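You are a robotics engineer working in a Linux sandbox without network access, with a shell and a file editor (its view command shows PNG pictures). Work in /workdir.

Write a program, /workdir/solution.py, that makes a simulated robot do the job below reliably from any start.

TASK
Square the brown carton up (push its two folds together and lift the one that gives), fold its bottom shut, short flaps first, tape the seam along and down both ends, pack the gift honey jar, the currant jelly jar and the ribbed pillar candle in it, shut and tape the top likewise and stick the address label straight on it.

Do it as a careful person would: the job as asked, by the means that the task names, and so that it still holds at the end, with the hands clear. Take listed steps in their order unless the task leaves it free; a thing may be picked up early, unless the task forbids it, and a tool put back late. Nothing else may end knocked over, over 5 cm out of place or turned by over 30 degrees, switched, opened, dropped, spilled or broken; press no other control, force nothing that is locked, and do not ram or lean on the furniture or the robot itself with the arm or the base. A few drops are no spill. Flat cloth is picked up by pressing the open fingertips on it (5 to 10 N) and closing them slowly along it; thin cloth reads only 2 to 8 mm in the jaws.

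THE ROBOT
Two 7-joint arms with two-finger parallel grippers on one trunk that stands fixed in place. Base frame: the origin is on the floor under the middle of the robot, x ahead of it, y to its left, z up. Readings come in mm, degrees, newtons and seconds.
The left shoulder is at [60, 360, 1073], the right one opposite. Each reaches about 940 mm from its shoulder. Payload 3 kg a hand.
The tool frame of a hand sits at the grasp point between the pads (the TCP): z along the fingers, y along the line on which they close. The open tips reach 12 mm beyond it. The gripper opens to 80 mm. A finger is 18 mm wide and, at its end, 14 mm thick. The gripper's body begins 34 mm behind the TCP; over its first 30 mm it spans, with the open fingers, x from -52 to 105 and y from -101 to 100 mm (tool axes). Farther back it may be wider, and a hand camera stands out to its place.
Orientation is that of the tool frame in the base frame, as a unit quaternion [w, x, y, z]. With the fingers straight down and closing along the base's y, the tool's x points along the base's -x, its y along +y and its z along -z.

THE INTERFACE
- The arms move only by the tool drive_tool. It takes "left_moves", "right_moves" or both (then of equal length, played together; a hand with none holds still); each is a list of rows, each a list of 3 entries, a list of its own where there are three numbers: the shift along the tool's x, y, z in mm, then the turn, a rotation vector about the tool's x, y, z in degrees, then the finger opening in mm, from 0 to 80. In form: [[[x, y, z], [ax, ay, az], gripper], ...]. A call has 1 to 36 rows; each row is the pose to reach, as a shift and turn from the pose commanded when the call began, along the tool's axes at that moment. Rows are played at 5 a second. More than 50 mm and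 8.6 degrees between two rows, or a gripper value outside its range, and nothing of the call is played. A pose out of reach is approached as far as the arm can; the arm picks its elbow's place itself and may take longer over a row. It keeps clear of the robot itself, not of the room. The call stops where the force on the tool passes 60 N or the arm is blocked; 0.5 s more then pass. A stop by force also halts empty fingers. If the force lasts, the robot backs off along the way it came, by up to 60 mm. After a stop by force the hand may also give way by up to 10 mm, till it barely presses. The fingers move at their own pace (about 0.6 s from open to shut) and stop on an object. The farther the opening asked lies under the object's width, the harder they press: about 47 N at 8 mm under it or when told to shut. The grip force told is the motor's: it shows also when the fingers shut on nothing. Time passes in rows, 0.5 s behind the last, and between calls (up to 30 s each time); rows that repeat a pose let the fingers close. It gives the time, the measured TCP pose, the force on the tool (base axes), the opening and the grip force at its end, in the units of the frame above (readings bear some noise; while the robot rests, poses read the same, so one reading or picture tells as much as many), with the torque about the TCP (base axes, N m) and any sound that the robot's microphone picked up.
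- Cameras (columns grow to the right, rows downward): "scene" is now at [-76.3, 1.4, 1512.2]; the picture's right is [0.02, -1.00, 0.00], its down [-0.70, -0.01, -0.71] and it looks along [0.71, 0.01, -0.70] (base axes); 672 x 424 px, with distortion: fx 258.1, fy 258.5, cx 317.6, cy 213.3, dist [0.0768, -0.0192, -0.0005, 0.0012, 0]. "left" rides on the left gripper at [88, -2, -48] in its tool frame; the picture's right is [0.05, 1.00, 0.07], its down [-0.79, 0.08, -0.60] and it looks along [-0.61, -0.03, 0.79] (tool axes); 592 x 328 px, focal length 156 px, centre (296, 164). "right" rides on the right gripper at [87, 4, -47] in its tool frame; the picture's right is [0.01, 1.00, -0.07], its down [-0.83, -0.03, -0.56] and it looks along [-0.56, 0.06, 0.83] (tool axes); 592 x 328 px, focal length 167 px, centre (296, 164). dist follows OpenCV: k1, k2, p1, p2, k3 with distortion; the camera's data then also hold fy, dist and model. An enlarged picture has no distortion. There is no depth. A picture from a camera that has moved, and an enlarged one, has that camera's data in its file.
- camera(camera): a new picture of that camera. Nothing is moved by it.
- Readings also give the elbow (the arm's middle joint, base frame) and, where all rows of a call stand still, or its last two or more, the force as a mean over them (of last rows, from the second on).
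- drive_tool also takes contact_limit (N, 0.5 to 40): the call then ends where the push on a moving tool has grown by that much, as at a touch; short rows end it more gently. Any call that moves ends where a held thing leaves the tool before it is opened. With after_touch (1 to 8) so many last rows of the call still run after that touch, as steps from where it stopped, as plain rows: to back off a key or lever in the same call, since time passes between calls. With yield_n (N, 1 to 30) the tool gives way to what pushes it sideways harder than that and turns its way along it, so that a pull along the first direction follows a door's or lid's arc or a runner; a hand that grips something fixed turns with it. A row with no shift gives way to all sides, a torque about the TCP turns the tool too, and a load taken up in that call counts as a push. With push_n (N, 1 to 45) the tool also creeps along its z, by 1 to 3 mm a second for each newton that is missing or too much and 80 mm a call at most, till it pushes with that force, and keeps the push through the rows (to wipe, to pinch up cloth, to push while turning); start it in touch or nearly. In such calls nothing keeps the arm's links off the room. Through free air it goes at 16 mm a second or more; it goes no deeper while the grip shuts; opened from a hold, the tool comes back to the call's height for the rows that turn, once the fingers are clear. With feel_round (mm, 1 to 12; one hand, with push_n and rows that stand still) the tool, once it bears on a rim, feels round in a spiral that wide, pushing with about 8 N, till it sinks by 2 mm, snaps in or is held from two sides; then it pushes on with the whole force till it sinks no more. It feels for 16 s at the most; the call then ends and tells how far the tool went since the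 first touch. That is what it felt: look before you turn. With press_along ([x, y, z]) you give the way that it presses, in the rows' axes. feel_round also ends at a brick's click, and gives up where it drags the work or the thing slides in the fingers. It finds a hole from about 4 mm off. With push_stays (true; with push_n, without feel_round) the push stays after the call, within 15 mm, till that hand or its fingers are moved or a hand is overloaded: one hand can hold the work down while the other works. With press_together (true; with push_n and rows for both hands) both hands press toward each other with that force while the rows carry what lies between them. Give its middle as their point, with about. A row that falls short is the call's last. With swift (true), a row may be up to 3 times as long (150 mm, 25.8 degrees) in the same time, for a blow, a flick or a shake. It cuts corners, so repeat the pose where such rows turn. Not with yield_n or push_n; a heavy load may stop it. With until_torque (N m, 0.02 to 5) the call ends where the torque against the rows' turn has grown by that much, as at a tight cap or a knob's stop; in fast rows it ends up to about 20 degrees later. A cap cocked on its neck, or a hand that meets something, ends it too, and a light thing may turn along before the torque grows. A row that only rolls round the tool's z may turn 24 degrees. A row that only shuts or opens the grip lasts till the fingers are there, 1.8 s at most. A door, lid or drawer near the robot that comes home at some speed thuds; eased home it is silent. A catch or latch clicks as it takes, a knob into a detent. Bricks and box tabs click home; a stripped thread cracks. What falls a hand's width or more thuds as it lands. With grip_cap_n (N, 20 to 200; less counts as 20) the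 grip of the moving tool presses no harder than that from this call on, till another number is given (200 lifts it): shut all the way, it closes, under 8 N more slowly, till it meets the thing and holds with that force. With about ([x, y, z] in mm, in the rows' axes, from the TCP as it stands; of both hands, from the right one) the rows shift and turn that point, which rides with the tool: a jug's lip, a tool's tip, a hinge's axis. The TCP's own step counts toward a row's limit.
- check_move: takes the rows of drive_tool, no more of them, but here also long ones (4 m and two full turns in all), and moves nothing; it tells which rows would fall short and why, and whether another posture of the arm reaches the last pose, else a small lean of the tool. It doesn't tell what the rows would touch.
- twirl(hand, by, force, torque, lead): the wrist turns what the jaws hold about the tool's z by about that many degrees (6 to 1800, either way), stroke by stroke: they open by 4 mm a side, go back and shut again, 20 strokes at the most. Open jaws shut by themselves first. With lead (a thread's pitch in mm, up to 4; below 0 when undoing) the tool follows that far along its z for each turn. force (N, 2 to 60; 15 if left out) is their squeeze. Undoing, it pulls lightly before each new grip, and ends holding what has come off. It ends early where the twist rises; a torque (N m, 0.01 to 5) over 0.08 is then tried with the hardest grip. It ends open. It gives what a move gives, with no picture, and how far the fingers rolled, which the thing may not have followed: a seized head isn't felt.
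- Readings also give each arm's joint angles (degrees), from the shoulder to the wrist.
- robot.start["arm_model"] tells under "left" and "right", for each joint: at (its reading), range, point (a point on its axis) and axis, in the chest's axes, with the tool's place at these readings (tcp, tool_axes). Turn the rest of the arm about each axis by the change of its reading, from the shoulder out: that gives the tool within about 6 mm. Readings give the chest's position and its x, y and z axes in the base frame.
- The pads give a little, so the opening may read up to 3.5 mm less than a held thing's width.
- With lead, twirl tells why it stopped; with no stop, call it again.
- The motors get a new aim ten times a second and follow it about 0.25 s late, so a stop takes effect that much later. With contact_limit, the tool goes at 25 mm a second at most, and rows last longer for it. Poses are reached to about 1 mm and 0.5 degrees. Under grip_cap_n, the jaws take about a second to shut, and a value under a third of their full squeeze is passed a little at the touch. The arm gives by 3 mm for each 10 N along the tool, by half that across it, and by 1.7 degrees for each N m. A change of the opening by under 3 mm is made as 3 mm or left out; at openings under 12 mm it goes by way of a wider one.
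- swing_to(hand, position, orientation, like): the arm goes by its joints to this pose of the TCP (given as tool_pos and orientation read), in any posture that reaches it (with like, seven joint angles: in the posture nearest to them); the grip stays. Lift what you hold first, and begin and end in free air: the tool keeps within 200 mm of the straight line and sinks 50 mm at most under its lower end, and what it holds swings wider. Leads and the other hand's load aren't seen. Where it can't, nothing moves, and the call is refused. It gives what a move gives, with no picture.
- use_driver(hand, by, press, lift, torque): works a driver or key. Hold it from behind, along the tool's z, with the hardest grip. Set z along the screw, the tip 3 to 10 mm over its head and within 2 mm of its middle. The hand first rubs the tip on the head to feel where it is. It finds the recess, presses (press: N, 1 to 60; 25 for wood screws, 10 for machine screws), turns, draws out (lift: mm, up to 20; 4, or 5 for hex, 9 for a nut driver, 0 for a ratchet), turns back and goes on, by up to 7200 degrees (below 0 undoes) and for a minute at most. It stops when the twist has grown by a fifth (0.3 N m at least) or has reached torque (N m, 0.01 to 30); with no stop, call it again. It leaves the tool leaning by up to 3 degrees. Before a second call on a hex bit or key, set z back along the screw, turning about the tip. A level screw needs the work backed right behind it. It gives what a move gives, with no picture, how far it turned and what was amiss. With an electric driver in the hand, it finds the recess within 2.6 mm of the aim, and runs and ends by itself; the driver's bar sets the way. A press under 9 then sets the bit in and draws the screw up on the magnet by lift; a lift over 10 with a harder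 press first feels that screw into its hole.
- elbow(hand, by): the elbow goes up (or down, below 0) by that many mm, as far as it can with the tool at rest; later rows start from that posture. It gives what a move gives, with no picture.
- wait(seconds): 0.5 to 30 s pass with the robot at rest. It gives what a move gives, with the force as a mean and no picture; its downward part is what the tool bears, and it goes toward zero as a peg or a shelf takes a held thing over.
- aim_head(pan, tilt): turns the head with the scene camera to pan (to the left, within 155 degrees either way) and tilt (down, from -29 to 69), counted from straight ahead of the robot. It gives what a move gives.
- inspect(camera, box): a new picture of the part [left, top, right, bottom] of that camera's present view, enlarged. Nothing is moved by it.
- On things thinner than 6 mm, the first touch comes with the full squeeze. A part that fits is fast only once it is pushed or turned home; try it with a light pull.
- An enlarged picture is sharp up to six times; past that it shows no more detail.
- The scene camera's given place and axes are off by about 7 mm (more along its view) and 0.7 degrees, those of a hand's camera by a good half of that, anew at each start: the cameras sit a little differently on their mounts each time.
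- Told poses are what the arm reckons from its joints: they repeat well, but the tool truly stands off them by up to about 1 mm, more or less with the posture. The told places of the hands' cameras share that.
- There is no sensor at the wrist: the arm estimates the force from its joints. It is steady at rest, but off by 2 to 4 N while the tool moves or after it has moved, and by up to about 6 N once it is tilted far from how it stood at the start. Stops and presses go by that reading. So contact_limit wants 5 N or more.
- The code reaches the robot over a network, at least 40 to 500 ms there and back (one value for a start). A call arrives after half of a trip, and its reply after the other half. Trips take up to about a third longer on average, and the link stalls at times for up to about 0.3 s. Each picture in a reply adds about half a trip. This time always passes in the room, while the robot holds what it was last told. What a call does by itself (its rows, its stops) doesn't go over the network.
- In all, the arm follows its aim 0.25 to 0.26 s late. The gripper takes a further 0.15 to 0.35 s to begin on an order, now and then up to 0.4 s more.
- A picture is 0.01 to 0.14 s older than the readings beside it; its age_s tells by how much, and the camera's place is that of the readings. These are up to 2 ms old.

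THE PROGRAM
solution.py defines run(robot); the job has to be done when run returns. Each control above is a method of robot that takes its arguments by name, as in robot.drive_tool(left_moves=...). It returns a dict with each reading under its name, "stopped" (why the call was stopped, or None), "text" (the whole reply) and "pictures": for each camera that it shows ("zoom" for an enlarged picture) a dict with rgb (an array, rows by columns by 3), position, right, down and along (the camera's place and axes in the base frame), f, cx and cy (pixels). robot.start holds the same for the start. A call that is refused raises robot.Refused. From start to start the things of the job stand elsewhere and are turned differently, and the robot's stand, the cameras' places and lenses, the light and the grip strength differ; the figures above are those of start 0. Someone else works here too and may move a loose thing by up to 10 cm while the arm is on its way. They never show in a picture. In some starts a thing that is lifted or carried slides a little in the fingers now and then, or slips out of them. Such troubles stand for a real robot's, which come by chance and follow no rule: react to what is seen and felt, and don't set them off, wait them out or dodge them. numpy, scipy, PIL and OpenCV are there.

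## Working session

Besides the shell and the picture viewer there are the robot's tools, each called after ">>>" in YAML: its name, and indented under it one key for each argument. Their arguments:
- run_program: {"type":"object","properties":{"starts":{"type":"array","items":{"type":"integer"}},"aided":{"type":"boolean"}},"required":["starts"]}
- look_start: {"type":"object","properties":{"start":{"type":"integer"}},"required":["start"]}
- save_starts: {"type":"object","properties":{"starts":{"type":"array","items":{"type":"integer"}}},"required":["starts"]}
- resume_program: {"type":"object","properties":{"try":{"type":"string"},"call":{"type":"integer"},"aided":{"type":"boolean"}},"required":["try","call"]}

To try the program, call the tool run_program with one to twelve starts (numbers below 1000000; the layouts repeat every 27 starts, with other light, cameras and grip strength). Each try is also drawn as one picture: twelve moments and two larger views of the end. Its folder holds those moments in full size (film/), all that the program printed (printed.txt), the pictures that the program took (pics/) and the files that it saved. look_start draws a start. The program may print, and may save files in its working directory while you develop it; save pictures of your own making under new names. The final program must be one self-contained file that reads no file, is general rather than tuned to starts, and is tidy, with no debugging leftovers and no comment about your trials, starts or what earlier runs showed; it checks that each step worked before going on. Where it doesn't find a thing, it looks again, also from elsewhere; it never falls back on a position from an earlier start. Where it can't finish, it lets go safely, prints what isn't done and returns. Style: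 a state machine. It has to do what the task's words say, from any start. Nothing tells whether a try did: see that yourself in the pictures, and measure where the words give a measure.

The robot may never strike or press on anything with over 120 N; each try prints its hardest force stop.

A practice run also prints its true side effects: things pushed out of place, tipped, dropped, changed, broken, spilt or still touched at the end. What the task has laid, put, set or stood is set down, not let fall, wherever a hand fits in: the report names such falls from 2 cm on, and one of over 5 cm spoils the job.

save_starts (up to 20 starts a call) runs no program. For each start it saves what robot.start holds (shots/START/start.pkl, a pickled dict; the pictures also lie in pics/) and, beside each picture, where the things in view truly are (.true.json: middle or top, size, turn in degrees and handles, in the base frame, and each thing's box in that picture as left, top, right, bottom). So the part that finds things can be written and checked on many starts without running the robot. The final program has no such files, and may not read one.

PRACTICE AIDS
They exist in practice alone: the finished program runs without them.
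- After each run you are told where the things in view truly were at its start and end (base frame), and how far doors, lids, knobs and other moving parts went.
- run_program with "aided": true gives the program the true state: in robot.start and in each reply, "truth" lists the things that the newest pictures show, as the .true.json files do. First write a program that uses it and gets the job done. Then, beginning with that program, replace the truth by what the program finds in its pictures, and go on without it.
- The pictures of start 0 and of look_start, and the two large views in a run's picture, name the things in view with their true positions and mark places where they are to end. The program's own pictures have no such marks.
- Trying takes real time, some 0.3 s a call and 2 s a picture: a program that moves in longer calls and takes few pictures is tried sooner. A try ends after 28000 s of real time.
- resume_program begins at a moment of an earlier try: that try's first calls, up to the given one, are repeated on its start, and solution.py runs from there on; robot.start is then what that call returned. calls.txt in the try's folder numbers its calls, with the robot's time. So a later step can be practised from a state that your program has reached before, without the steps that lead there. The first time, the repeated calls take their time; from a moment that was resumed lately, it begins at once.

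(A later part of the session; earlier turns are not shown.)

```bash
cd /workdir/dev && cat src/60_job.py
```

```text
# ---------------------------------------------------------------- the job

SIDES = ((1, 1), (-1, 1), (1, -1), (-1, -1))
FLAT_HEIGHT = 13.2
TRIES, VISITS = 3, 16

# The places in the carton, in the order of filling: along, across, where the hand's camera points, and for which goods.
BERTHS = (47, -8, 180, (HONEY, JELLY)), (-3, 42, -90, (CANDLE,)), (-52, -8, 0, (HONEY, JELLY))

# Where to go on after trouble in a state; other states are simply tried again.
AGAIN = {"clear_way": "find_good", "pack": "find_good", "stand_good": "find_good",
         "nudge": "survey", "square": "feel_table", "stand_up": "find_tube",
         "spread": "find_carton", "fold_short": "find_carton", "fold_long": "find_carton", "hold_shut": "find_carton",
         "return_gun": "find_gun", "fetch_gun": "find_gun", "tape": "find_gun", "check_tape": "find_carton",
         "turn_over": "find_side_up",
         "take_label": "make_room", "stick_label": "check_label", "check_label": "make_room"}


class Job:
    """The state machine. Each state does one step, checks it and names the next state."""

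    def __init__(self, robot):
        self.bot = Bot(robot)
        self.eyes = Eyes(self.bot)
        self.troubles, self.visits = Counter(), Counter()
        self.undone = ["squaring the carton", "taping its bottom", "packing", "taping its top", "labelling"]
        self.goods = {}
        self.held = self.handled = self.gun_home = None
        self.holds_flaps = False
        self.flaps = self.aimed_flaps = UPRIGHT

    def run(self):
        state = "prepare"
        while state != "end":
            state = self.step(state)
        print("Not done: " + ", ".join(self.undone) if self.undone else "The parcel is ready.")

    def step(self, state):
        self.visits[state] += 1
        try:
            require(self.visits[state] <= VISITS, "the work does not get on")
            return getattr(self, state)()
        except Exception as trouble:
            print(f"Trouble in {state}: {trouble}")
        stage = state, len(self.undone), len(self.unpacked)
        self.troubles[stage] += 1
        again = self.troubles[stage] < TRIES
        backed_off = self.back_off(["right"] if again and self.holds_flaps else HANDS)
        return AGAIN.get(state, state) if again and backed_off else "end"

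    def done(self, part):
        self.undone = [other for other in self.undone if other != part]

    @property
    def bottom_shut(self):
        return "taping its bottom" not in self.undone

    @property
    def unpacked(self):
        if "packing" not in self.undone:
            return []
        return [good for good in GOODS if not (self.bottom_shut and self.box.holds(self.goods[good]))]

    # ------------------------------------------------------------ helpers of several states

    def back_off(self, hands):
        """Puts back what is held, and takes hands away from the work. Tells whether that went well."""
        bot = self.bot
        for _ in range(TRIES):
            try:
                bot.call("wait", seconds=1)
                if self.held:
                    self.put_back()
                for hand in hands:
                    bot.settle(hand)
                    if bot.aim[hand].gap < 3:
                        bot.jaws(hand, min(80, bot.gap(hand) + 16))
                bot.move(**{hand: [bot.aim[hand].up(np.clip(bot.floor + 230 - bot.aim[hand].p[2], 0, 130))]
                            for hand in hands}, step=15)
                bot.park(*hands)
                return True
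            except Trouble as trouble:
                print(f"Trouble in backing off: {trouble}")
        return False

    def holding(self, hand, *parts):
        """Notes that a hand holds a thing, which it will carry through these parts of a script."""
        self.held = hand, [pair[HANDS.index(hand)] for part in parts for pair in part]

    def put_back(self):
        """Takes the held thing back along its way, from the nearest pose of that on."""
        (hand, way), self.held = self.held, None
        here = self.bot.aim[hand]
        self.let_go_at = here.p
        if self.bot.gap(hand) > 2:
            nearest = min(range(len(way)), key=lambda i: here.steps_to(way[i], 5, 2))
            self.bot.go(hand, here.up(max(0, way[nearest].p[2] - here.p[2])), *way[nearest::-1], step=20, hold=2)
            self.set_down(hand, 60)

    def set_down(self, hand, depth):
        require(self.bot.touch(hand, -Z * depth), "nothing is felt under the thing to set down")
        self.held, self.let_go_at = None, self.bot.aim[hand].p
        self.bot.jaws(hand, min(80, self.bot.gap(hand) + 18))

    def see(self, *likely):
        """Finds the upright carton anew, and gives the angles of its upper flaps."""
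        self.box, self.flaps = self.eyes.seek("right", self.eyes.upright_carton, self.box, likely or [self.flaps])
        return self.flaps

    def due(self):
        """The state that the open carton's flaps call for."""
        near, far, left, right = self.flaps
        if min(near, far) > 40:
            return "fold_long"
        if right > -45 or (self.bottom_shut and left > -40):
            return "spread"
        return "pack" if self.bottom_shut and self.unpacked else "fold_short"

    def find_goods(self):
        """Looks where the goods stand now; one that stays hidden is taken to be where it was last seen."""
        middle = vec(BENCH[0], self.box.c[1] + 450 if self.bottom_shut else self.label.c[1] + 90, self.eyes.table)
        for good in self.unpacked:
            with suppress(Trouble):
                self.goods[good] = self.eyes.seek("left", self.eyes.good, good, middle, (230, 340))
            require(good in self.goods, f"the {good.name} is not to be seen")

    def others(self, good):
        return [place for other, place in self.goods.items() if other is not good]

    def has_room(self, good, script):
        """Whether a hand that handles a good keeps off its neighbours, and off the flaps of the open carton."""
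        balls = hand_balls(script)
        if self.bottom_shut and good in self.unpacked and clearance(balls, self.carton_balls()) < 6:
            return False
        return room(balls, np.vstack([self.layout.fixtures, goods_posts(self.others(good))])).min() > 4

    def carton_balls(self):
        return card_balls(slabs(self.box, self.flaps, SHUT))

    def grips(self, hand, good, yaws):
        """The poses in which a hand can take a good without touching its neighbours."""
        place = self.goods[good]
        inward = heading(azimuth(SHOULDERS[hand] - place[:2]))
        tilt = turn(np.cross(Z, inward), np.interp(stretch(hand, place), [740, 850], [0, 30]))
        poses = [Pose(place + Z * good.grip, tilt @ axes(-Z, x=heading(yaw)), 66) for yaw in yaws]
        return [(yaw, pose.jaws(0)) for yaw, pose in zip(yaws, poses)
                if self.has_room(good, {"reach": only(hand, [pose.up(60), pose.up(30), pose])})]

    def carry(self, good, goal, scripts):
        """Takes a good to its goal by one of the scripts, unless it has been moved meanwhile."""
        bot, was = self.bot, self.goods[good]
        self.handled, self.let_go_at = good, was
        script = bot.begin(scripts)
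        hand, = lanes(script)
        bot.both(script["approach"], hold=1)
        with suppress(Trouble):
            self.goods[good] = self.eyes.good_near(good, was, 125, self.others(good), hand)
        if norm(self.goods[good] - was) > 14:
            return bot.park()
        bot.gently(script["reach"], 8)
        bot.jaws(hand, 0, grip_cap_n=28)
        require(abs(bot.gap(hand) - 2 * good.radius) < 7, f"the {good.name} is not in the jaws")
        self.holding(hand, script["lift"], script["carry"])
        bot.both(script["lift"], step=10, hold=1)
        bot.both(script["carry"], step=25)
        bot.both(script["lower"], step=20, hold=2)
        require(bot.gap(hand) > good.radius, f"the {good.name} has left the jaws")
        self.set_down(hand, 45)
        self.part_with(hand, good, goal, script["leave"])
        self.handled = None
        bot.shift(hand, Z * 130)
        bot.park()

    def part_with(self, hand, good, place, leave):
        """Takes the open hand off a good, and strips the good off on the ground if it comes up with a finger."""
        down = self.bot.aim[hand]
        for deeper in (3, 7, 12, 16):
            self.bot.go(hand, down.up(-deeper), step=5, contact_limit=12)
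            self.bot.both(leave, step=12, hold=2)
            with suppress(Trouble):
                self.eyes.good_near(good, place, 18, (), hand)
                self.goods[good] = place
                return
        raise Trouble(f"the {good.name} does not stand where it was set down")

    def move_aside(self, good, balls):
        """Stands a good on bare table, clear of some balls and within easy reach."""
        place, edge = self.goods[good], self.layout.edge
        view = self.eyes.look(vec(edge.c[0] + 150, 230, self.eyes.table), (180, 330))
        places = [p for p in self.eyes.bare_places(view, edge, vec(edge.c[0], -80, 0), self.goods.values())
                  if stretch("left", p) < 740 and all(norm(p - other) > 85 for other in self.others(good))]
        places = [p for p, spare in zip(places, room(balls, goods_posts(places))) if spare > 22]
        require(places, f"there is no room for the {good.name}")
        goal = min(places, key=lambda p: max(740, stretch("right", p)) + 0.05 * norm(p - place))
        self.carry(good, goal, [carry_script("left", grip, goal + Z * good.grip, 0, 190 if self.bottom_shut else 100)
                                for _, grip in self.grips("left", good, (180, 150, 210, 120, 90, 240, 0))])

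    # ------------------------------------------------------------ states: getting ready

    def prepare(self):
        """Shows the fingers to the cameras, to learn how these sit."""
        bot, eyes, sightings = self.bot, self.eyes, []
        for pair in bot.begin([showing_script(20 * (self.visits["prepare"] - 1))])["show"]:
            bot.both([pair], hold=2)
            sightings += eyes.sight_fingers("scene", "left") + eyes.sight_fingers("scene", "right")
        require(eyes.calibrate("scene", sightings) >= 8, "the head camera does not make out the fingers")
        for hand in HANDS:
            eyes.calibrate(hand, eyes.sight_fingers(hand, hand))
        bot.park()
        return "feel_table"

    def feel_table(self):
        bot, eyes = self.bot, self.eyes
        over = Pose(eyes.seek("right", eyes.flat_carton).at(80, 0, 70), axes(-Z, y=heading(70)), 80)
        bot.both(bot.begin([{"down": rights([over.up(110), over])}])["down"], hold=2)
        require(bot.touch("right", -Z * 100), "the table is not felt")
        bot.bear("right", 12)
        eyes.table = bot.pose("right").p[2] - FINGER_END - FLAT_HEIGHT
        bot.floor = eyes.table + 60
        bot.shift("right", Z * 120)
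        bot.park()
        return "survey"

    def survey(self):
        """Finds all things, and what has to be moved before the carton can be opened."""
        eyes = self.eyes
        self.flat = eyes.seek("right", lambda: eyes.lying_carton(eyes.flat_carton()))
        self.label = eyes.seek("left", eyes.label)
        self.layout = Layout(eyes.seek("right", eyes.table_edge, self.flat), self.label, eyes.seek("right", eyes.gun))
        self.find_goods()
        self.opening = next((opening for opening in islice(self.layout.openings(self.flat), 25)
                             if self.bot.can_follow([opening.nudge or square_script(self.flat, opening.lying)])), None)
        require(self.opening, "there is no room to open the carton")
        self.needed = np.vstack([self.opening.balls, self.layout.work_balls])
        self.in_way = [good for good, spare in zip(self.goods, room(self.needed, goods_posts(self.goods.values()))) if spare < 12]
        return "clear_way" if self.in_way else "nudge" if self.opening.nudge else "square"

    def clear_way(self):
        self.move_aside(min(self.in_way, key=lambda good: stretch("left", self.goods[good])), self.needed)
        return "survey"

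    def find_good(self):
        """Looks whether the good that was last handled still stands."""
        eyes, good = self.eyes, self.handled
        if good:
            self.goods[good] = last = vec(*self.let_go_at[:2], eyes.table)
            hand = min(HANDS, key=lambda hand: norm(LOOKOUTS[hand][:2] - last[:2]))
            try:
                half = 150 if good in self.unpacked else 45
                self.goods[good] = eyes.seek(hand, eyes.good_near, good, last, half, self.others(good))
            except Trouble:
                self.fallen = eyes.seek(hand, eyes.fallen_good, good, last, self.others(good))
                self.goods[good] = self.fallen.at(up=-good.body)
                if good in self.unpacked:
                    return "stand_good"
        self.handled = None
        return "pack" if self.bottom_shut else "survey"

    def stand_good(self):
        bot, good = self.bot, self.handled
        ways = [*product((0, 60, -60, 120, -120), (52, 32)), (120, 0), (-120, 0)]
        scripts = [righting_script(hand, good, self.fallen, lean, yaw) for yaw, lean in ways for hand in HANDS]
        script = bot.begin([script for script in scripts if self.has_room(good, script)])
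        hand, = lanes(script)
        bot.both(script["approach"], step=25)
        bot.gently(script["reach"], 8)
        bot.jaws(hand, 0, grip_cap_n=35)
        require(abs(bot.gap(hand) - 2 * good.body) < 7, f"the {good.name} is not in the jaws")
        self.holding(hand, script["carry"])
        bot.both(script["carry"], step=10, hold=2)
        self.set_down(hand, 30)
        bot.both(script["leave"], step=12)
        bot.park()
        return "find_good"

    def approach_flat(self, script):
        """Brings the hands over the flat carton. Tells whether that still lies as it did."""
        self.bot.both(self.bot.begin([script])["approach"][:1], hold=1)
        now = self.eyes.lying_carton(self.flat)
        require(max(norm(now.at(along) - self.flat.at(along)) for along in (-110, 270)) < 6, "the carton has been moved")
        self.bot.both(script["approach"][1:], hold=2)

    def nudge(self):
        bot, script = self.bot, self.opening.nudge
        self.approach_flat(script)
        bot.gently(script["push"], 14)
        bot.both(script["leave"], step=20)
        bot.park()
        return "survey"

    # ------------------------------------------------------------ states: the carton

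    def square(self):
        bot, lying = self.bot, self.opening.lying
        script = square_script(self.flat, lying)
        self.approach_flat(script)
        bot.both(script["land"], step=8, hold=1)
        bot.both(script["squeeze"], step=5, hold=2)
        bot.both(script["give"], step=12, hold=1)
        bot.both(script["open"], step=12, hold=1)
        bot.both(script["clear"])
        bot.both(script["lean"], step=10)
        bot.both(script["crease"], step=3, contact_limit=14)
< truncated lines 306-359 >
...     bot.both(script["draw"], step=10, hold=2)
        bot.bear("left", 14)
        bot.both(script["enter"], step=25)
        bot.gently(script["bend right"])
        bot.both(script["off right"], step=20)
        if self.bottom_shut:
            bot.both(script["anchor"], step=15, hold=2)
            bot.bear("right", 30)
        bot.jaws("left", 44)
        if self.bottom_shut:
            bot.gently(script["bend left"])
            bot.both(script["off left"], step=20)
            bot.gently(script["bend near"])
        bot.both(script["leave"], step=25)
        bot.park()
        self.see(self.aimed_flaps)
        require(self.due() != "spread", "the long flaps have not stayed open")
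        return self.due()

    def fold_short(self):
        bot, found = self.bot, self.box
        goals = [Box(vec(*self.layout.spot[:2], found.c[2]), WORK_YAW + more) for more in (0, -4)]
        self.aimed_flaps = *SPRUNG[:2], *self.flaps[2:]
        creased = self.flaps[0] - self.flaps[1]
        first, second = HANDS if (creased > 0 if abs(creased) > 35 else found.corner > 90) else HANDS[::-1]
        scripts = [short_flaps_script(found, goal, first, self.bottom_shut, 106 if self.bottom_shut else 112) for goal in goals]
        script = bot.begin(scripts)
        self.box = goals[scripts.index(script)]
        bot.both(script["approach"])
        bot.gently(script["straddle"], 8)
        bot.jaws(second, 0, grip_cap_n=25)
        bot.both(script["draw"], step=10, hold=2)
        bot.both(script["behind first"], step=25)
        bot.bear(second, 16)
        bot.gently(script["tip first"])
        bot.both(script["square"], step=5, hold=1)
        self.crease_between_walls(script, second)
        bot.both(script["anchor"], step=15, hold=2)
        bot.bear(first, 26)
        bot.jaws(second, 16)
        bot.both(script["behind second"], step=25)
        bot.gently(script["crease second"])
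        bot.both(script["leave"], step=20)
        bot.park()
        self.see(self.aimed_flaps)
        require(self.due() == "fold_long", "the short flaps have not stayed folded")
        return "fold_long"

    def crease_between_walls(self, script, holder):
        """A short flap jams unless the carton is quite square; then the holding hand tries a little to either side."""
        for aside in (9, -18, 0):
            self.bot.bear(holder, 16)
            if not self.bot.both(script["crease first"], step=10, hold=2, contact_limit=26):
                return
            self.bot.both(script["tip first"][-1:], step=10)
            self.bot.shift(holder, self.box.v * aside, step=4)
        raise Trouble("the short flap jams")

    def fold_long(self):
        bot, self.aimed_flaps = self.bot, SPRUNG
        script = bot.begin([long_flaps_script(self.box, self.flaps, sides, pitch) for pitch in (0, 15) for sides in SIDES])
        bot.both(script["approach"], step=30)
        bot.gently(script["keep"])
        bot.bear("right", 26)
        bot.gently(script["fold left"])
        bot.bear("left", 22)
        bot.both(script["behind right"], step=25)
        bot.gently(script["fold right"])
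        bot.bear("right", 18)
        bot.both(script["release"], step=20)
        bot.gently(script["fork"])
        bot.bear("left", 18)
        bot.both(script["leave"], step=30)
        bot.park("right")
        self.see(SHUT)
        require(self.eyes.is_shut(self.box), "the long flaps are not held shut")
        self.holds_flaps = True
        return "find_gun"

    def hold_shut(self):
        """Takes hold of flaps that a first try at taping keeps nearly shut."""
        bot, fork = self.bot, fork_pose(self.box, 90, 36)
        script = bot.begin([{"approach": lefts([fork.up(60)]), "fork": lefts([fork.up(-4)]),
                             "later": lefts([brace_pose(self.box, 0)])}])
        bot.both(script["approach"])
        bot.gently(script["fork"])
        bot.bear("left", 18)
        self.holds_flaps = True
        return "find_gun"

    def turn_over(self):
        bot, box, spot = self.bot, self.box, self.layout.spot
        goals = [Box(spot + vec(0, aside, ON_BOTTOM), yaw) for aside, yaw in ((-20, -20), (-40, -14))]
        scripts = [flip_script(box, goal, (16, 0), kind) for goal in goals for kind in (0, 1, -1)]
        script = bot.begin(scripts)
        bot.both(script["approach"], step=30)
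        bot.both(script["brace"], step=4, hold=2)
        self.poke_in(script["reach"][-1][1])
        bot.jaws("right", 0, grip_cap_n=25)
        require(bot.gap("right") > 2, "the flap is not in the jaws")
        bot.both(script["clear"], step=25, hold=1)
        self.holding("right", script["roll"])
        bot.both(script["roll"], step=20, hold=1)
        bot.both(script["set down"], step=8, hold=2)
        self.held = None
        bot.jaws("right", 24)
        bot.both(script["leave"], step=12, hold=1)
        bot.park()
        self.box = goals[scripts.index(script) // 3]
        return "find_side_up"

    def poke_in(self, goal):
        """A long flap that leans inward blocks the short one; the bracing hand then draws the carton over its foot."""
        bot, start, aside = self.bot, self.bot.aim["right"], -self.box.v * 8
        for tried in range(TRIES):
            bot.bear("left", 30)
            if not bot.go("right", start.by(aside * tried), goal.by(aside * tried), step=5, hold=2, contact_limit=18):
                return
            bot.go("right", start, step=8)
            bot.bear("left", 14)
            bot.shift("left", aside, step=3)
        raise Trouble("the short flap does not give way to the finger")

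    def find_side_up(self):
        """Looks whether the taped side is up or down; the outline is the same either way."""
        def standing(height):
            return replace(self.box, c=vec(*self.box.c[:2], self.eyes.table + height))

        self.box = standing(ON_BOTTOM)
        self.see(UPRIGHT)
        if not self.eyes.seam_is_taped(standing(ON_FLAPS)):
            return "spread"
        self.box = standing(ON_FLAPS)
        self.see(SHUT)
        return "turn_over"

    # ------------------------------------------------------------ states: tape

    def find_gun(self):
        """Looks for the gun; once taken, it has to lie again as it did."""
        self.gun = gun = self.eyes.seek("right", self.eyes.gun)
        home = self.gun_home or gun
        if gun.corner != home.corner or norm(gun.c - home.c) > 22 or abs(wrap(gun.yaw - home.yaw)) > 13:
            return "return_gun"
        self.gun_home = None
        return "fetch_gun" if self.holds_flaps else "check_tape"

    def return_gun(self):
        bot, carton = self.bot, card_balls(slabs(self.box, self.flaps, SHUT if self.bottom_shut else UPRIGHT))
        toward = np.sign((self.gun.c[:2] - SHOULDERS["right"]) @ self.gun.v[:2])
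        for lean, roll in product((GOOD_LEAN, 0, -25), (0, 12 * toward, 22 * toward)):
            scripts = [return_script(self.gun, self.gun_home, lean, roll, side, way) for side in (0, 1) for way in (0, 1)]
            scripts = [{"stay": lefts([bot.aim["left"]]), **script} for script in scripts
                       if clearance(hand_balls(script), carton) > 5]
            if bot.can_follow(scripts, ["left"]):
                break
        script = bot.begin(scripts, ["left"])
        bot.both(script["approach"])
        bot.gently(script["reach"], 10)
        bot.jaws("right", 0, grip_cap_n=20)
        require(abs(bot.gap("right") - 26) < 9, "the gun's handle is not in the jaws")
        self.holding("right", script["lay"][::-1], script["carry"][::-1])
        bot.both(script["lift"], step=15, hold=3)
        bot.both(script["carry"], step=20, angle=5, hold=3)
        bot.both(script["lay"], step=10, hold=2)
        self.set_down("right", 30)
        bot.both(script["leave"], step=20)
        bot.park("right")
        return "find_gun"

    def fetch_gun(self):
        bot, eyes, gun = self.bot, self.eyes, self.gun
        grasp = Pose(gun.at(*GUN_GRASP[:2], 28), turn(Z, gun.yaw) @ GUN_TO_TOOL, 0)
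        self.taping = script = bot.begin([tape_script(self.box, grasp, bot.aim["left"], kind) for kind in (0, 1, -1)],
                                         staying=["left"], loads={"right": GUN_BALLS})
        bot.go("right", script["approach"][0][1], hold=1)
        now = eyes.gun_in(eyes.look(gun.at(-35, 0, 40), 200, "right"), gun.c, 280, 1)
        if norm(now.c - gun.c) > 12:
            bot.park("right")
            return "find_gun"
        self.gun_home = gun
        bot.both(script["approach"][1:])
        bot.gently(script["reach"], 10)
        bot.jaws("right", 0, grip_cap_n=200)
        require(abs(bot.gap("right") - 21) < 5, "the gun's handle is not in the jaws")
        self.holding("right", script["lay"], script["back"][::-1])
        bot.both(script["lift"], step=20)
        bot.both(script["bring"], step=30)
        return "tape"

    def tape(self):
        bot, script, run = self.bot, self.taping, TapeRun(self.bot, self.box)
        self.holds_flaps = False
        bot.bear("left", run.HOLD)
        bot.both(script["true up"], step=10, hold=2)
        bot.both(script["rise"], step=20)
        run.land(50, -60)
        run.climb()
        run.land(96)
        run.roll_to(70)
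        bot.both(script["change"][:-1], step=20, hold=1)
        bot.settle("left")
        bot.go("left", script["change"][-1][0].up(-3), step=8, hold=2)
        bot.bear("left", run.HOLD)
        run.roll_to(-95)
        run.descend()
        run.cut()
        bot.both(script["back"], step=30)
        bot.both(script["lay"], step=20, hold=2)
        self.set_down("right", 30)
        bot.move(left=[bot.aim["left"].up(70)], right=[bot.aim["right"].up(110)], step=20)
        bot.park()
        return "find_gun"

    def check_tape(self):
        bot, eyes = self.bot, self.eyes
        self.see(SHUT)
        require(eyes.is_shut(self.box) and eyes.seam_is_taped(self.box), "the seam is not taped all along")
        require(eyes.end_is_taped(self.box, -1, "scene"), "the near end is not taped")
        bot.both(bot.begin([peek_script(self.box, lean) for lean in (10, 0, -10)])["peek"], hold=2)
        require(eyes.end_is_taped(self.box, 1, "right"), "the far end is not taped")
        bot.park()
        if self.bottom_shut:
            self.done("taping its top")
            return "make_room"
        self.done("taping its bottom")
        return "turn_over"

    # ------------------------------------------------------------ states: goods and label

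    def ways_into(self, good, place, camera):
        """The scripts that take a good to a place in the carton, where the hand's camera has to point a given way."""
        box, start = self.box, self.goods[good]
        spins = (camera - box.yaw) % 360 - vec(0, 360) if box.holds(start) else vec(0, 45, -45, 90, -90, 180, -180)
        return [carry_script(hand, grip, place + Z * good.grip, camera - yaw, 190)
                for hand in sorted(HANDS, key=lambda hand: max(stretch(hand, place), stretch(hand, start)))
                if stretch(hand, start) < 770 for yaw, grip in self.grips(hand, good, camera - spins)]

    def pack(self):
        """Fills the next place in the carton. Where no hand reaches both good and place, it goes by the last place."""
        if not self.unpacked:
            self.done("packing")
            return "fold_short"
        self.find_goods()
        box = self.box
        berths = [(box.at(along, across, 2 * CARD - ON_BOTTOM), box.yaw + camera, goods)
                  for along, across, camera, goods in BERTHS]
        stowed = {i: good for i, (place, _, goods) in enumerate(berths[:-1]) for good in goods
                  if norm(self.goods[good] - place) < 36}
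        due = berths[min(set(range(len(berths))) - set(stowed))]
        waiting = sorted((good for good in due[2] if good not in stowed.values()), key=self.unpacked.count)
        for (place, camera, _), good in product((due, berths[-1]), waiting):
            scripts = self.ways_into(good, place, camera)
            if all(norm(place - other) > 45 for other in self.goods.values()) and self.bot.can_follow(scripts):
                self.carry(good, place, scripts)
                self.see()
                return "pack"
        self.move_aside(waiting[-1], self.carton_balls() + vec(0, 0, -40, 25))
        return "pack"

    def make_room(self):
        """Pushes the parcel aside if it stands where the hand has to go for the label."""
        bot, box = self.bot, self.box
        self.label = self.eyes.seek("left", self.eyes.label)
        script = label_script(self.label, label_place(box))
        hand = hand_balls({part: script[part] for part in ("approach", "reach")})
        travel = next(travel for travel in range(0, 500, 10)
                      if clearance(card_balls(slabs(replace(box, c=box.at(0, -travel)), SHUT, SHUT)), hand) > 12)
        if travel == 0:
            return "take_label"
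        script = bot.begin([shove_script(box, travel + 10)])
        bot.both(script["approach"])
        bot.gently(script["push"], 16)
        bot.both(script["leave"], step=20)
        bot.park()
        self.box = replace(box, c=box.at(0, -travel - 10))
        self.see()
        return "make_room"

    def take_label(self):
        bot = self.bot
        self.labelling = script = bot.begin([label_script(self.label, label_place(self.box))])
        bot.both(script["approach"], step=25)
        bot.gently(script["reach"], 8)
        bot.jaws("left", 0, grip_cap_n=25)
        bot.both(script["peel"], step=6, hold=1)
        bot.both(script["carry"], step=20, hold=2)
        require(not self.eyes.label_near(self.label), "the label has stayed on its feeder")
        return "stick_label"

    def stick_label(self):
        bot, script, place = self.bot, self.labelling, label_place(self.box)
        bot.both(script["lay"], step=8, hold=2)
        dabbing = bot.begin([dab_script(place, lean, script) for lean in (25, 18, 10)], staying=["left"])
        bot.both(dabbing["approach"], step=25)
        self.dab(dabbing["first dab"])
        bot.jaws("left", 10)
        bot.both(script["let go"], step=6)
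        bot.both(script["leave"], step=25)
        bot.park("left")
        self.dab(dabbing["dabs"])
        bot.shift("right", Z * 80, step=20)
        bot.park()
        return "check_label"

    def dab(self, dabs):
        bot = self.bot
        for _, dab in dabs:
            bot.go("right", bot.aim["right"].up(10), dab.up(10), step=10, hold=1)
            require(bot.touch("right", -Z * 25), "the lid is not felt under the label")
            bot.bear("right", 14)

    def check_label(self):
        self.see(SHUT)
        label = self.eyes.label_near(label_place(self.box))
        require(label, "the label does not lie flat on the lid")
        if abs(wrap(label.yaw - self.box.yaw, 180)) < 6:
            self.done("labelling")
        return "end"


def run(robot):
    Job(robot).run()
```

```bash
cd /workdir/dev && sed -n 303,362p src/60_job.py; cat src/10_base.py src/20_arm.py src/30_bot.py
```

```text
        bot.both(script["clear"])
        bot.both(script["lean"], step=10)
        bot.both(script["crease"], step=3, contact_limit=14)
        bot.both(script["leave"], step=10)
        bot.park()
        self.lying = self.eyes.seek("right", self.eyes.lying_carton, replace(lying, corner=80), (15, 15, 6, 12))
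        require(55 < self.lying.corner < 105 and abs(self.lying.yaw - lying.yaw) < 25, "the carton has not opened")
        return "stand_up"

    def stand_up(self):
        bot = self.bot
        self.box = Box(self.layout.spot + Z * ON_FLAPS, WORK_YAW, self.lying.corner)
        script = bot.begin([stand_script(self.lying, self.box, slant) for slant in (20, 30, 12)])
        bot.both(script["approach"])
        bot.gently(script["reach"], 8)
        bot.jaws("right", 0, grip_cap_n=25)
        require(bot.gap("right") > 2, "the flap is not in the jaws")
        self.holding("right", script["raise"])
        bot.both(script["raise"], hold=2)
        bot.both(script["set down"], step=6, hold=1)
        self.held = None
        bot.jaws("right", 30)
        bot.both(script["leave"])
        bot.park()
        return "find_tube"

    def find_tube(self):
        """Looks whether the opened carton stands or still lies."""
        eyes = self.eyes
        with suppress(Trouble):
            self.lying = eyes.lying_carton(self.lying, (15, 15, 6, 4))
        lying_fit = eyes.fit
        with suppress(Trouble):
            self.see(UPRIGHT)
        require(max(lying_fit, eyes.fit) > 0.4, "the opened carton is not to be seen")
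        if lying_fit > eyes.fit:
            return "stand_up"
        self.done("squaring the carton")
        return "spread"

    def find_carton(self):
        """Looks how far a broken-off step has got with the flaps."""
        self.see(*set(product(*zip(self.flaps, self.aimed_flaps))))
        if self.eyes.is_shut(self.box):
            self.see(SHUT)
            return "hold_shut"
        return self.due()

    def spread(self):
        bot, found = self.bot, self.box
        self.box = Box(vec(*self.layout.spot[:2], found.c[2]), WORK_YAW + 90 - found.corner, found.corner)
        self.aimed_flaps = FLARED if self.bottom_shut else ONE_OUT
        script = bot.begin([spread_script(found, self.box, self.bottom_shut)])
        bot.both(script["approach"])
        bot.gently(script["straddle"], 8)
        bot.jaws("left", 0, grip_cap_n=25)
        bot.both(script["draw"], step=10, hold=2)
        bot.bear("left", 14)
        bot.both(script["enter"], step=25)
        bot.gently(script["bend right"])
"""Sets a flat carton up, tapes its bottom, packs three goods, tapes its top and labels it.

The job is a state machine (class Job). Lengths are in mm, angles in degrees, forces in N,
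places in the robot's base frame.
"""
import math
from collections import Counter
from contextlib import suppress
from dataclasses import dataclass, replace
from functools import cached_property, partial
from itertools import islice, permutations, product

import cv2
import numpy as np
from scipy import ndimage
from scipy.optimize import least_squares
from scipy.spatial.transform import Rotation

HANDS = ("left", "right")
X, Y, Z = np.eye(3)


class Trouble(Exception):
    """A step did not go as it should."""


def require(condition, complaint):
    if not condition:
        raise Trouble(complaint)


# ---------------------------------------------------------------- geometry

def vec(*values):
    return np.array(values, float)


def norm(v):
    return float(np.linalg.norm(v))


def unit(v):
    return np.asarray(v, float) / norm(v)


def sin(angle):
    return math.sin(math.radians(angle))


def cos(angle):
    return math.cos(math.radians(angle))


def heading(angle):
    """The level unit vector at this azimuth."""
    return vec(cos(angle), sin(angle), 0)


def azimuth(v):
    return math.degrees(math.atan2(v[1], v[0]))


def wrap(angle, period=360):
    return (angle + period / 2) % period - period / 2


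def turn(axis, angle):
    return Rotation.from_rotvec(unit(axis) * angle, degrees=True).as_matrix()


def turn_between(a, b):
    """The rotation vector, in the axes of a, that turns a into b."""
    return Rotation.from_matrix(a.T @ b).as_rotvec(degrees=True)


def axes(z, x=None, y=None):
    """Tool axes with this z, and with x or y as near to the given one as can be."""
    z = unit(z)
    if x is None:
        x = np.cross(y, z)
    x = unit(x - z * (x @ z))
    return np.column_stack([x, np.cross(z, x), z])


def leaning(toward, angle):
    """The fingers' direction when the back of the hand leans toward a level direction."""
    return -Z * cos(angle) - toward * sin(angle)


@dataclass(frozen=True, eq=False)
class Pose:
    """Place and axes of a hand's grasp point, and its finger opening."""
    p: np.ndarray
    R: np.ndarray
    gap: float

    @staticmethod
    def touching(point, R, spot, gap):
        """The pose that puts a spot of the hand, given in tool axes, on a point."""
        return Pose(point - R @ np.asarray(spot, float), R, gap)

    def by(self, shift):
        return replace(self, p=self.p + shift)

    def up(self, height):
        return self.by(Z * height)

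    def jaws(self, gap):
        return replace(self, gap=gap)

    def toward(self, other, share):
        step = Rotation.from_rotvec(turn_between(self.R, other.R) * share, degrees=True)
        return Pose(self.p + (other.p - self.p) * share, self.R @ step.as_matrix(), other.gap)

    def steps_to(self, other, length, angle):
        need = max(norm(other.p - self.p) / length, norm(turn_between(self.R, other.R)) / angle)
        return max(1, math.ceil(need - 1e-6))


# ---------------------------------------------------------------- arm postures

HAND_BALLS = np.array([[0, 0, -238, 52], [0, 0, -185, 50], [0, 0, -130, 48], [0, -68, -115, 26], [0, -72, -65, 32],
                       [0, -25, -65, 34], [0, 25, -65, 34], [0, 72, -65, 32], [93, 0, -66, 24],
                       [50, 0, -90, 15], [0, 0, -15, 25]], float)
FOREARM_BALLS = np.array([[-310, 0, 60], [-235, 0, 60], [-180, 50, 50], [-125, 85, 32], [-65, 90, 34],
                          [0, 72, 60], [0, 0, 55]], float)
TRUNK_BALLS = np.array([[-40, 0, 800, 190], [-40, 0, 950, 190], [-40, 0, 1100, 190],
                        [-60, 0, 1300, 110], [-76, 0, 1480, 130]], float)
LIMB, LIMB_AND_WRIST = slice(0, 9), slice(0, 11)
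AMPLE = 22


def clearance(a, b):
    """The least distance between two sets of balls (x, y, z, radius)."""
    apart = np.linalg.norm(a[..., :, None, :3] - b[..., None, :, :3], axis=-1)
    return (apart - a[..., :, None, 3] - b[..., None, :, 3]).min((-1, -2))


class Arm:
    """Kinematics of one arm, for many postures (rows of joint angles) at once."""

    def __init__(self, model, chest, chest_axes):
        to_base = np.array(chest_axes, float)
        self.at = np.array(model["at"], float)
        self.low, self.high = np.array(model["range"], float).T
        self.points = np.array(model["point"]) @ to_base + chest
        self.axes = np.array([unit(a) for a in model["axis"]]) @ to_base
        self.tcp = np.array(model["tcp"]) @ to_base + chest
        tool = np.array(model["tool_axes"]) @ to_base
        self.tool = axes(tool[2], x=tool[0])
        self.skew = np.array([np.cross(np.eye(3), a) for a in self.axes])

    def forward(self, q):
        a = np.radians(q - self.at)[..., None, None]
        joints = np.eye(3) + np.sin(a) * self.skew + (1 - np.cos(a)) * (self.skew @ self.skew)
        R, t = np.broadcast_to(np.eye(3), (len(q), 3, 3)), np.zeros((len(q), 3))
        points, pins = [], []
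        for i in range(7):
            points.append(R @ self.points[i] + t)
            pins.append(R @ self.axes[i])
            R = R @ joints[:, i]
            t = points[-1] - R @ self.points[i]
        return R @ self.tcp + t, R @ self.tool, np.stack(points, 1), np.stack(pins, 1)

    def solve(self, q, pose, rounds=3):
        """Goes to a pose by the least joint motion, as the robot's own control does."""
        for _ in range(rounds):
            p, R, points, pins = self.forward(q)
            twist = Rotation.from_matrix(pose.R @ R.transpose(0, 2, 1)).as_rotvec()
            miss = np.c_[pose.p - p, 300 * twist]
            J = np.concatenate([np.cross(pins, p[:, None] - points), 300 * pins], 2)
            normal = J.transpose(0, 2, 1) @ J + 100 * np.eye(6)
            step = np.degrees(J @ np.linalg.solve(normal, miss[..., None]))[..., 0]
            step *= (20 / np.maximum(20, np.abs(step).max(1)))[:, None]
            q = np.clip(q + step, self.low, self.high)
        return q, np.linalg.norm(miss, axis=1)

    def postures(self, pose, near):
        """Many postures that reach a pose; the first comes from the posture near."""
        q = self.at + np.random.default_rng(0).normal(0, 1, (70, 7)) * [50, 35, 60, 25, 80, 35, 80]
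        q, miss = self.solve(np.clip(np.vstack([near, q]), self.low + 5, self.high - 5), pose, 30)
        return q[miss < 1]

    def balls(self, q):
        """Balls that cover elbow, forearm and hand."""
        shape = q.shape[:-1]
        p, R, points, pins = self.forward(q.reshape(-1, 7))
        elbow, wrist = points[:, 3], points[:, 5]
        outward = pins[:, 4] * np.sign(((wrist - elbow) * pins[:, 4]).sum(1, keepdims=True))
        centres = [elbow + pins[:, 3] * aside for aside in (-50, 50)]
        centres += [wrist + outward * along + pins[:, 5] * aside for along, aside, _ in FOREARM_BALLS]
        centres += [p + R @ ball[:3] for ball in HAND_BALLS]
        radii = np.broadcast_to(np.r_[60, 60, FOREARM_BALLS[:, 2], HAND_BALLS[:, 3]], (len(p), len(centres)))
        return np.dstack([np.stack(centres, 1), radii]).reshape(*shape, -1, 4)

    def follow(self, q, path, floor):
        """Joint tracks along a path, and how far each stays from limits, trunk and table."""
        track, margin = [q], np.full(len(q), np.inf)
        for a, b in zip(path[:1] + path, path):
            count = a.steps_to(b, 35, 9)
            for i in range(1, count + 1):
                q, miss = self.solve(q, a.toward(b, i / count))
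                spare = np.minimum(np.minimum(q - self.low, self.high - q).min(1), q[:, 3] - 28)
                margin = np.minimum(margin, np.where(miss > 3, -miss, spare))
            track.append(q)
        track = np.stack(track[1:], 1)
        limb = self.balls(track)[:, :, LIMB]
        room = np.minimum(clearance(limb, TRUNK_BALLS), (limb[..., 2] - limb[..., 3]).min(2) - floor)
        return track, np.minimum(margin, room.min(1) / 2)


# ---------------------------------------------------------------- moving the robot

PARKED = {"left": Pose(vec(400, 450, 1300), axes(-Z, y=Y), 80),
          "right": Pose(vec(400, -450, 1300), axes(-Z, y=Y), 80)}


@dataclass
class Plan:
    """Paths for one or both hands, and the postures to begin them in."""
    margin: float
    paths: dict
    postures: dict
    choice: int


class Bot:
    """Drives the hands through poses of the base frame."""

    def __init__(self, robot):
        self.robot = robot
        self.now = dict(robot.start)
        self.arms = {}
        self.aim = {}
        self.floor = 800.0
        for hand in HANDS:
            self.arms[hand] = Arm(robot.start["arm_model"][hand], np.array(self.now["chest position"]),
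                                  self.now["chest axes"])
            self.aim[hand] = self.pose(hand)
        self.home = {hand: self.joints(hand) for hand in HANDS}

    def call(self, name, **arguments):
        try:
            reply = getattr(self.robot, name)(**arguments)
        except self.robot.Refused as refusal:
            raise Trouble(f"the robot refused {name}: {refusal}") from None
        self.now.update(reply)
        return reply

    def pose(self, hand):
        w, x, y, z = self.now[hand + "_orientation"]
        return Pose(vec(*self.now[hand + "_tool_pos"]), Rotation.from_quat([x, y, z, w]).as_matrix(),
                    float(np.clip(self.gap(hand), 0, 80)))

    def gap(self, hand):
        return self.now[hand + "_finger_gap"]

    def force(self, hand):
        return vec(*self.now[hand + "_force"])

    def torque(self, hand):
        return vec(*self.now[hand + "_torque"])

    def joints(self, hand):
        return vec(*self.now[hand + "_joint angles"])

    def settle(self, hand):
        """Takes the hand to be where it is measured; true while it bears on nothing."""
        self.aim[hand] = self.pose(hand).jaws(self.aim[hand].gap)

    def move(self, step=40.0, angle=7.5, hold=0, **arguments):
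        """Plays the paths given as left= and right= together. Tells whether a touch ended them."""
        paths = {hand: arguments.pop(hand) for hand in HANDS if hand in arguments}
        rows = {hand: [self.aim[hand]] for hand in paths}
        for i in range(max(len(path) for path in paths.values())):
            legs = {hand: (rows[hand][-1], path[min(i, len(path) - 1)]) for hand, path in paths.items()}
            count = max(a.steps_to(b, step, angle) for a, b in legs.values())
            for hand, (a, b) in legs.items():
                rows[hand] += [a.toward(b, k / count) for k in range(1, count + 1)]
        rows = {hand: poses[1:] + poses[-1:] * hold for hand, poses in rows.items()}
        while any(rows.values()):
            count = min(36, *(len(poses) for poses in rows.values()))
            while any(self._turned_far(hand, poses[:count]) for hand, poses in rows.items()):
                count -= 1
            if self._play({hand: poses[:count] for hand, poses in rows.items()}, arguments):
                return True
            rows = {hand: poses[count:] for hand, poses in rows.items()}
        return False

    def _turned_far(self, hand, poses):
        return any(norm(turn_between(self.aim[hand].R, pose.R)) > 160 for pose in poses)

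    def _play(self, rows, options):
        moves = {}
        for hand, poses in rows.items():
            start = self.aim[hand]
            moves[hand + "_moves"] = [[(start.R.T @ (pose.p - start.p)).tolist(),
                                       turn_between(start.R, pose.R).tolist(), float(pose.gap)]
                                      for pose in poses]
        stopped = self.call("drive_tool", **moves, **options)["stopped"]
        for hand, poses in rows.items():
            self.aim[hand] = poses[-1]
        short = [hand for hand in rows if self.pose(hand).steps_to(self.aim[hand], 25, 9) > 1]
        if stopped or short:
            for hand in HANDS if stopped else rows:
                self.settle(hand)
        if short and not stopped:
            raise Trouble(f"the {short[0]} hand fell short")
        if stopped and "as much as was asked" not in stopped:
            raise Trouble(stopped)
        return bool(stopped)

    def go(self, hand, *path, **options):
        return self.move(**{hand: list(path)}, **options)

    def both(self, pairs, **options):
        """Plays pairs (left pose, right pose), in which None holds still."""
        paths = {}
        for hand, poses in zip(HANDS, zip(*pairs)):
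            if any(poses):
                last = self.aim[hand]
                paths[hand] = [last := pose or last for pose in poses]
        return self.move(**paths, **options)

    def gently(self, pairs, limit=26):
        """Plays pairs slowly, and gives up where a hand meets more resistance than limit."""
        if self.both(pairs, step=10, hold=2, contact_limit=limit):
            raise Trouble("a hand met something in its way")

    def shift(self, hand, by, **options):
        return self.go(hand, self.aim[hand].by(by), **options)

    def jaws(self, hand, gap, **options):
        self.go(hand, self.aim[hand].jaws(gap), hold=4, **options)

    def touch(self, hand, by, limit=5):
        """Feels its way along a shift till it touches something. Tells whether it did."""
        return self.shift(hand, by, step=3, contact_limit=limit)

    def bear(self, hand, push):
        """Presses down on what the hand already touches, till it does so with this force."""
        for _ in range(7):
            missing = push - self.force(hand)[2]
            if abs(missing) < 4:
                return
            self.shift(hand, -Z * np.clip(0.35 * missing, -4, 6), step=3, hold=2)
        raise Trouble(f"the {hand} hand finds nothing firm to press on")

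    def aloft(self, hand, pose):
        """A pose above this one, nearer to the shoulder and clear of the other hand, from where the arm can swing."""
        shoulder = self.arms[hand].points[1]
        out = (pose.p - shoulder) * vec(1, 1, 0)
        p = pose.p - out * max(0.0, 1 - 580 / norm(out))
        y = max(p[1], 120) if hand == "left" else min(p[1], -230)
        return replace(pose, p=vec(p[0], y, max(p[2], self.floor + 270)))

    def plan(self, choices, staying=(), loads=None):
        """The best of several ways {hand: path}, whose paths run side by side.

        The hands named in staying keep their posture; loads holds balls that ride on a hand.
        """
        best = Plan(-np.inf, {}, {}, -1)
        for choice, paths in enumerate(choices):
            paths = {hand: [self.aim[hand] if hand in staying else self.aloft(hand, path[0])] + path
                     for hand, path in paths.items()}
            tried = {hand: self._candidates(hand, path, hand in staying, (loads or {}).get(hand))
                     for hand, path in paths.items()}
            if any(len(margin) == 0 for _, margin, _, _ in tried.values()):
                continue
            if len(tried) == 1:
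                (hand, (postures, margin, effort, _)), = tried.items()
                i = np.argmax(margin - effort)
                plan = Plan(margin[i], paths, {hand: postures[i]}, choice)
            else:
                (ql, ml, el, bl), (qr, mr, er, br) = tried["left"], tried["right"]
                apart = np.minimum(clearance(bl[:, None, :, LIMB_AND_WRIST], br[None]),
                                   clearance(bl[:, None], br[None, :, :, LIMB_AND_WRIST]))
                margin = np.minimum(np.minimum(ml[:, None], mr[None]), (apart.min(2) - 2) / 2)
                score = margin + 0.2 * (ml[:, None] + mr[None]) - el[:, None] - er[None]
                i, j = np.unravel_index(np.argmax(score), score.shape)
                plan = Plan(margin[i, j], paths, {"left": ql[i], "right": qr[j]}, choice)
            if plan.margin > best.margin + 1:
                best = plan
            if best.margin >= 0.75 * AMPLE:
                break
        return best

    def can_follow(self, scripts, staying=(), loads=None):
        return self.plan([lanes(script) for script in scripts], staying, loads).margin > 2

    def _candidates(self, hand, path, stays, load):
        arm, q = self.arms[hand], self.joints(hand)
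        postures = q[None] if stays else arm.postures(path[0], q)
        if len(postures) == 0:
            return postures, [], [], []
        track, margin = arm.follow(postures, path, self.floor)
        margin = np.minimum(margin, AMPLE)
        effort = np.abs(postures - q) @ vec(1, 1, 1, 1, 1, 1, 0.3) / 80
        keep = []
        for i in np.argsort(effort - margin):
            if len(keep) < 20 and all(np.abs(postures[i] - postures[k]).max() > 9 for k in keep):
                keep.append(i)
        balls = arm.balls(track[keep])
        if load is not None:
            riding = np.array([np.c_[pose.p + load[:, :3] @ pose.R.T, load[:, 3]] for pose in path])
            balls = np.concatenate([balls, np.broadcast_to(riding, (len(keep), *riding.shape))], 2)
        return postures[keep], margin[keep], effort[keep], balls

    def swing(self, hand, pose, posture):
        """Goes by the joints to a pose high in free air."""
        if abs(pose.gap - self.aim[hand].gap) > 2:
            self.go(hand, self.aim[hand].jaws(pose.gap))
        x, y, z, w = Rotation.from_matrix(pose.R).as_quat().tolist()
        reply = self.call("swing_to", hand=hand, position=pose.p.tolist(), orientation=[w, x, y, z],
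                          like=posture.tolist())
        self.settle(hand)
        if reply["stopped"]:
            raise Trouble(reply["stopped"])

    def begin(self, scripts, staying=(), loads=None):
        """Picks the script that the arms can follow best, takes its postures, and gives it."""
        plan = self.plan([lanes(script) for script in scripts], staying, loads)
        if plan.margin < 0:
            raise Trouble("the arms cannot reach the work")
        for hand, path in plan.paths.items():
            if hand not in staying:
                self.swing(hand, path[0], plan.postures[hand])
        return scripts[plan.choice]

    def park(self, *hands):
        """Takes the hands up from the work, and then out of the head camera's view."""
        hands = [hand for hand in hands or HANDS if norm(self.aim[hand].p - PARKED[hand].p) > 20]
        if hands:
            self.move(**{hand: [self.aloft(hand, self.aim[hand])] for hand in hands})
        for hand in hands:
            self.swing(hand, PARKED[hand].jaws(self.aim[hand].gap), self.home[hand])
```

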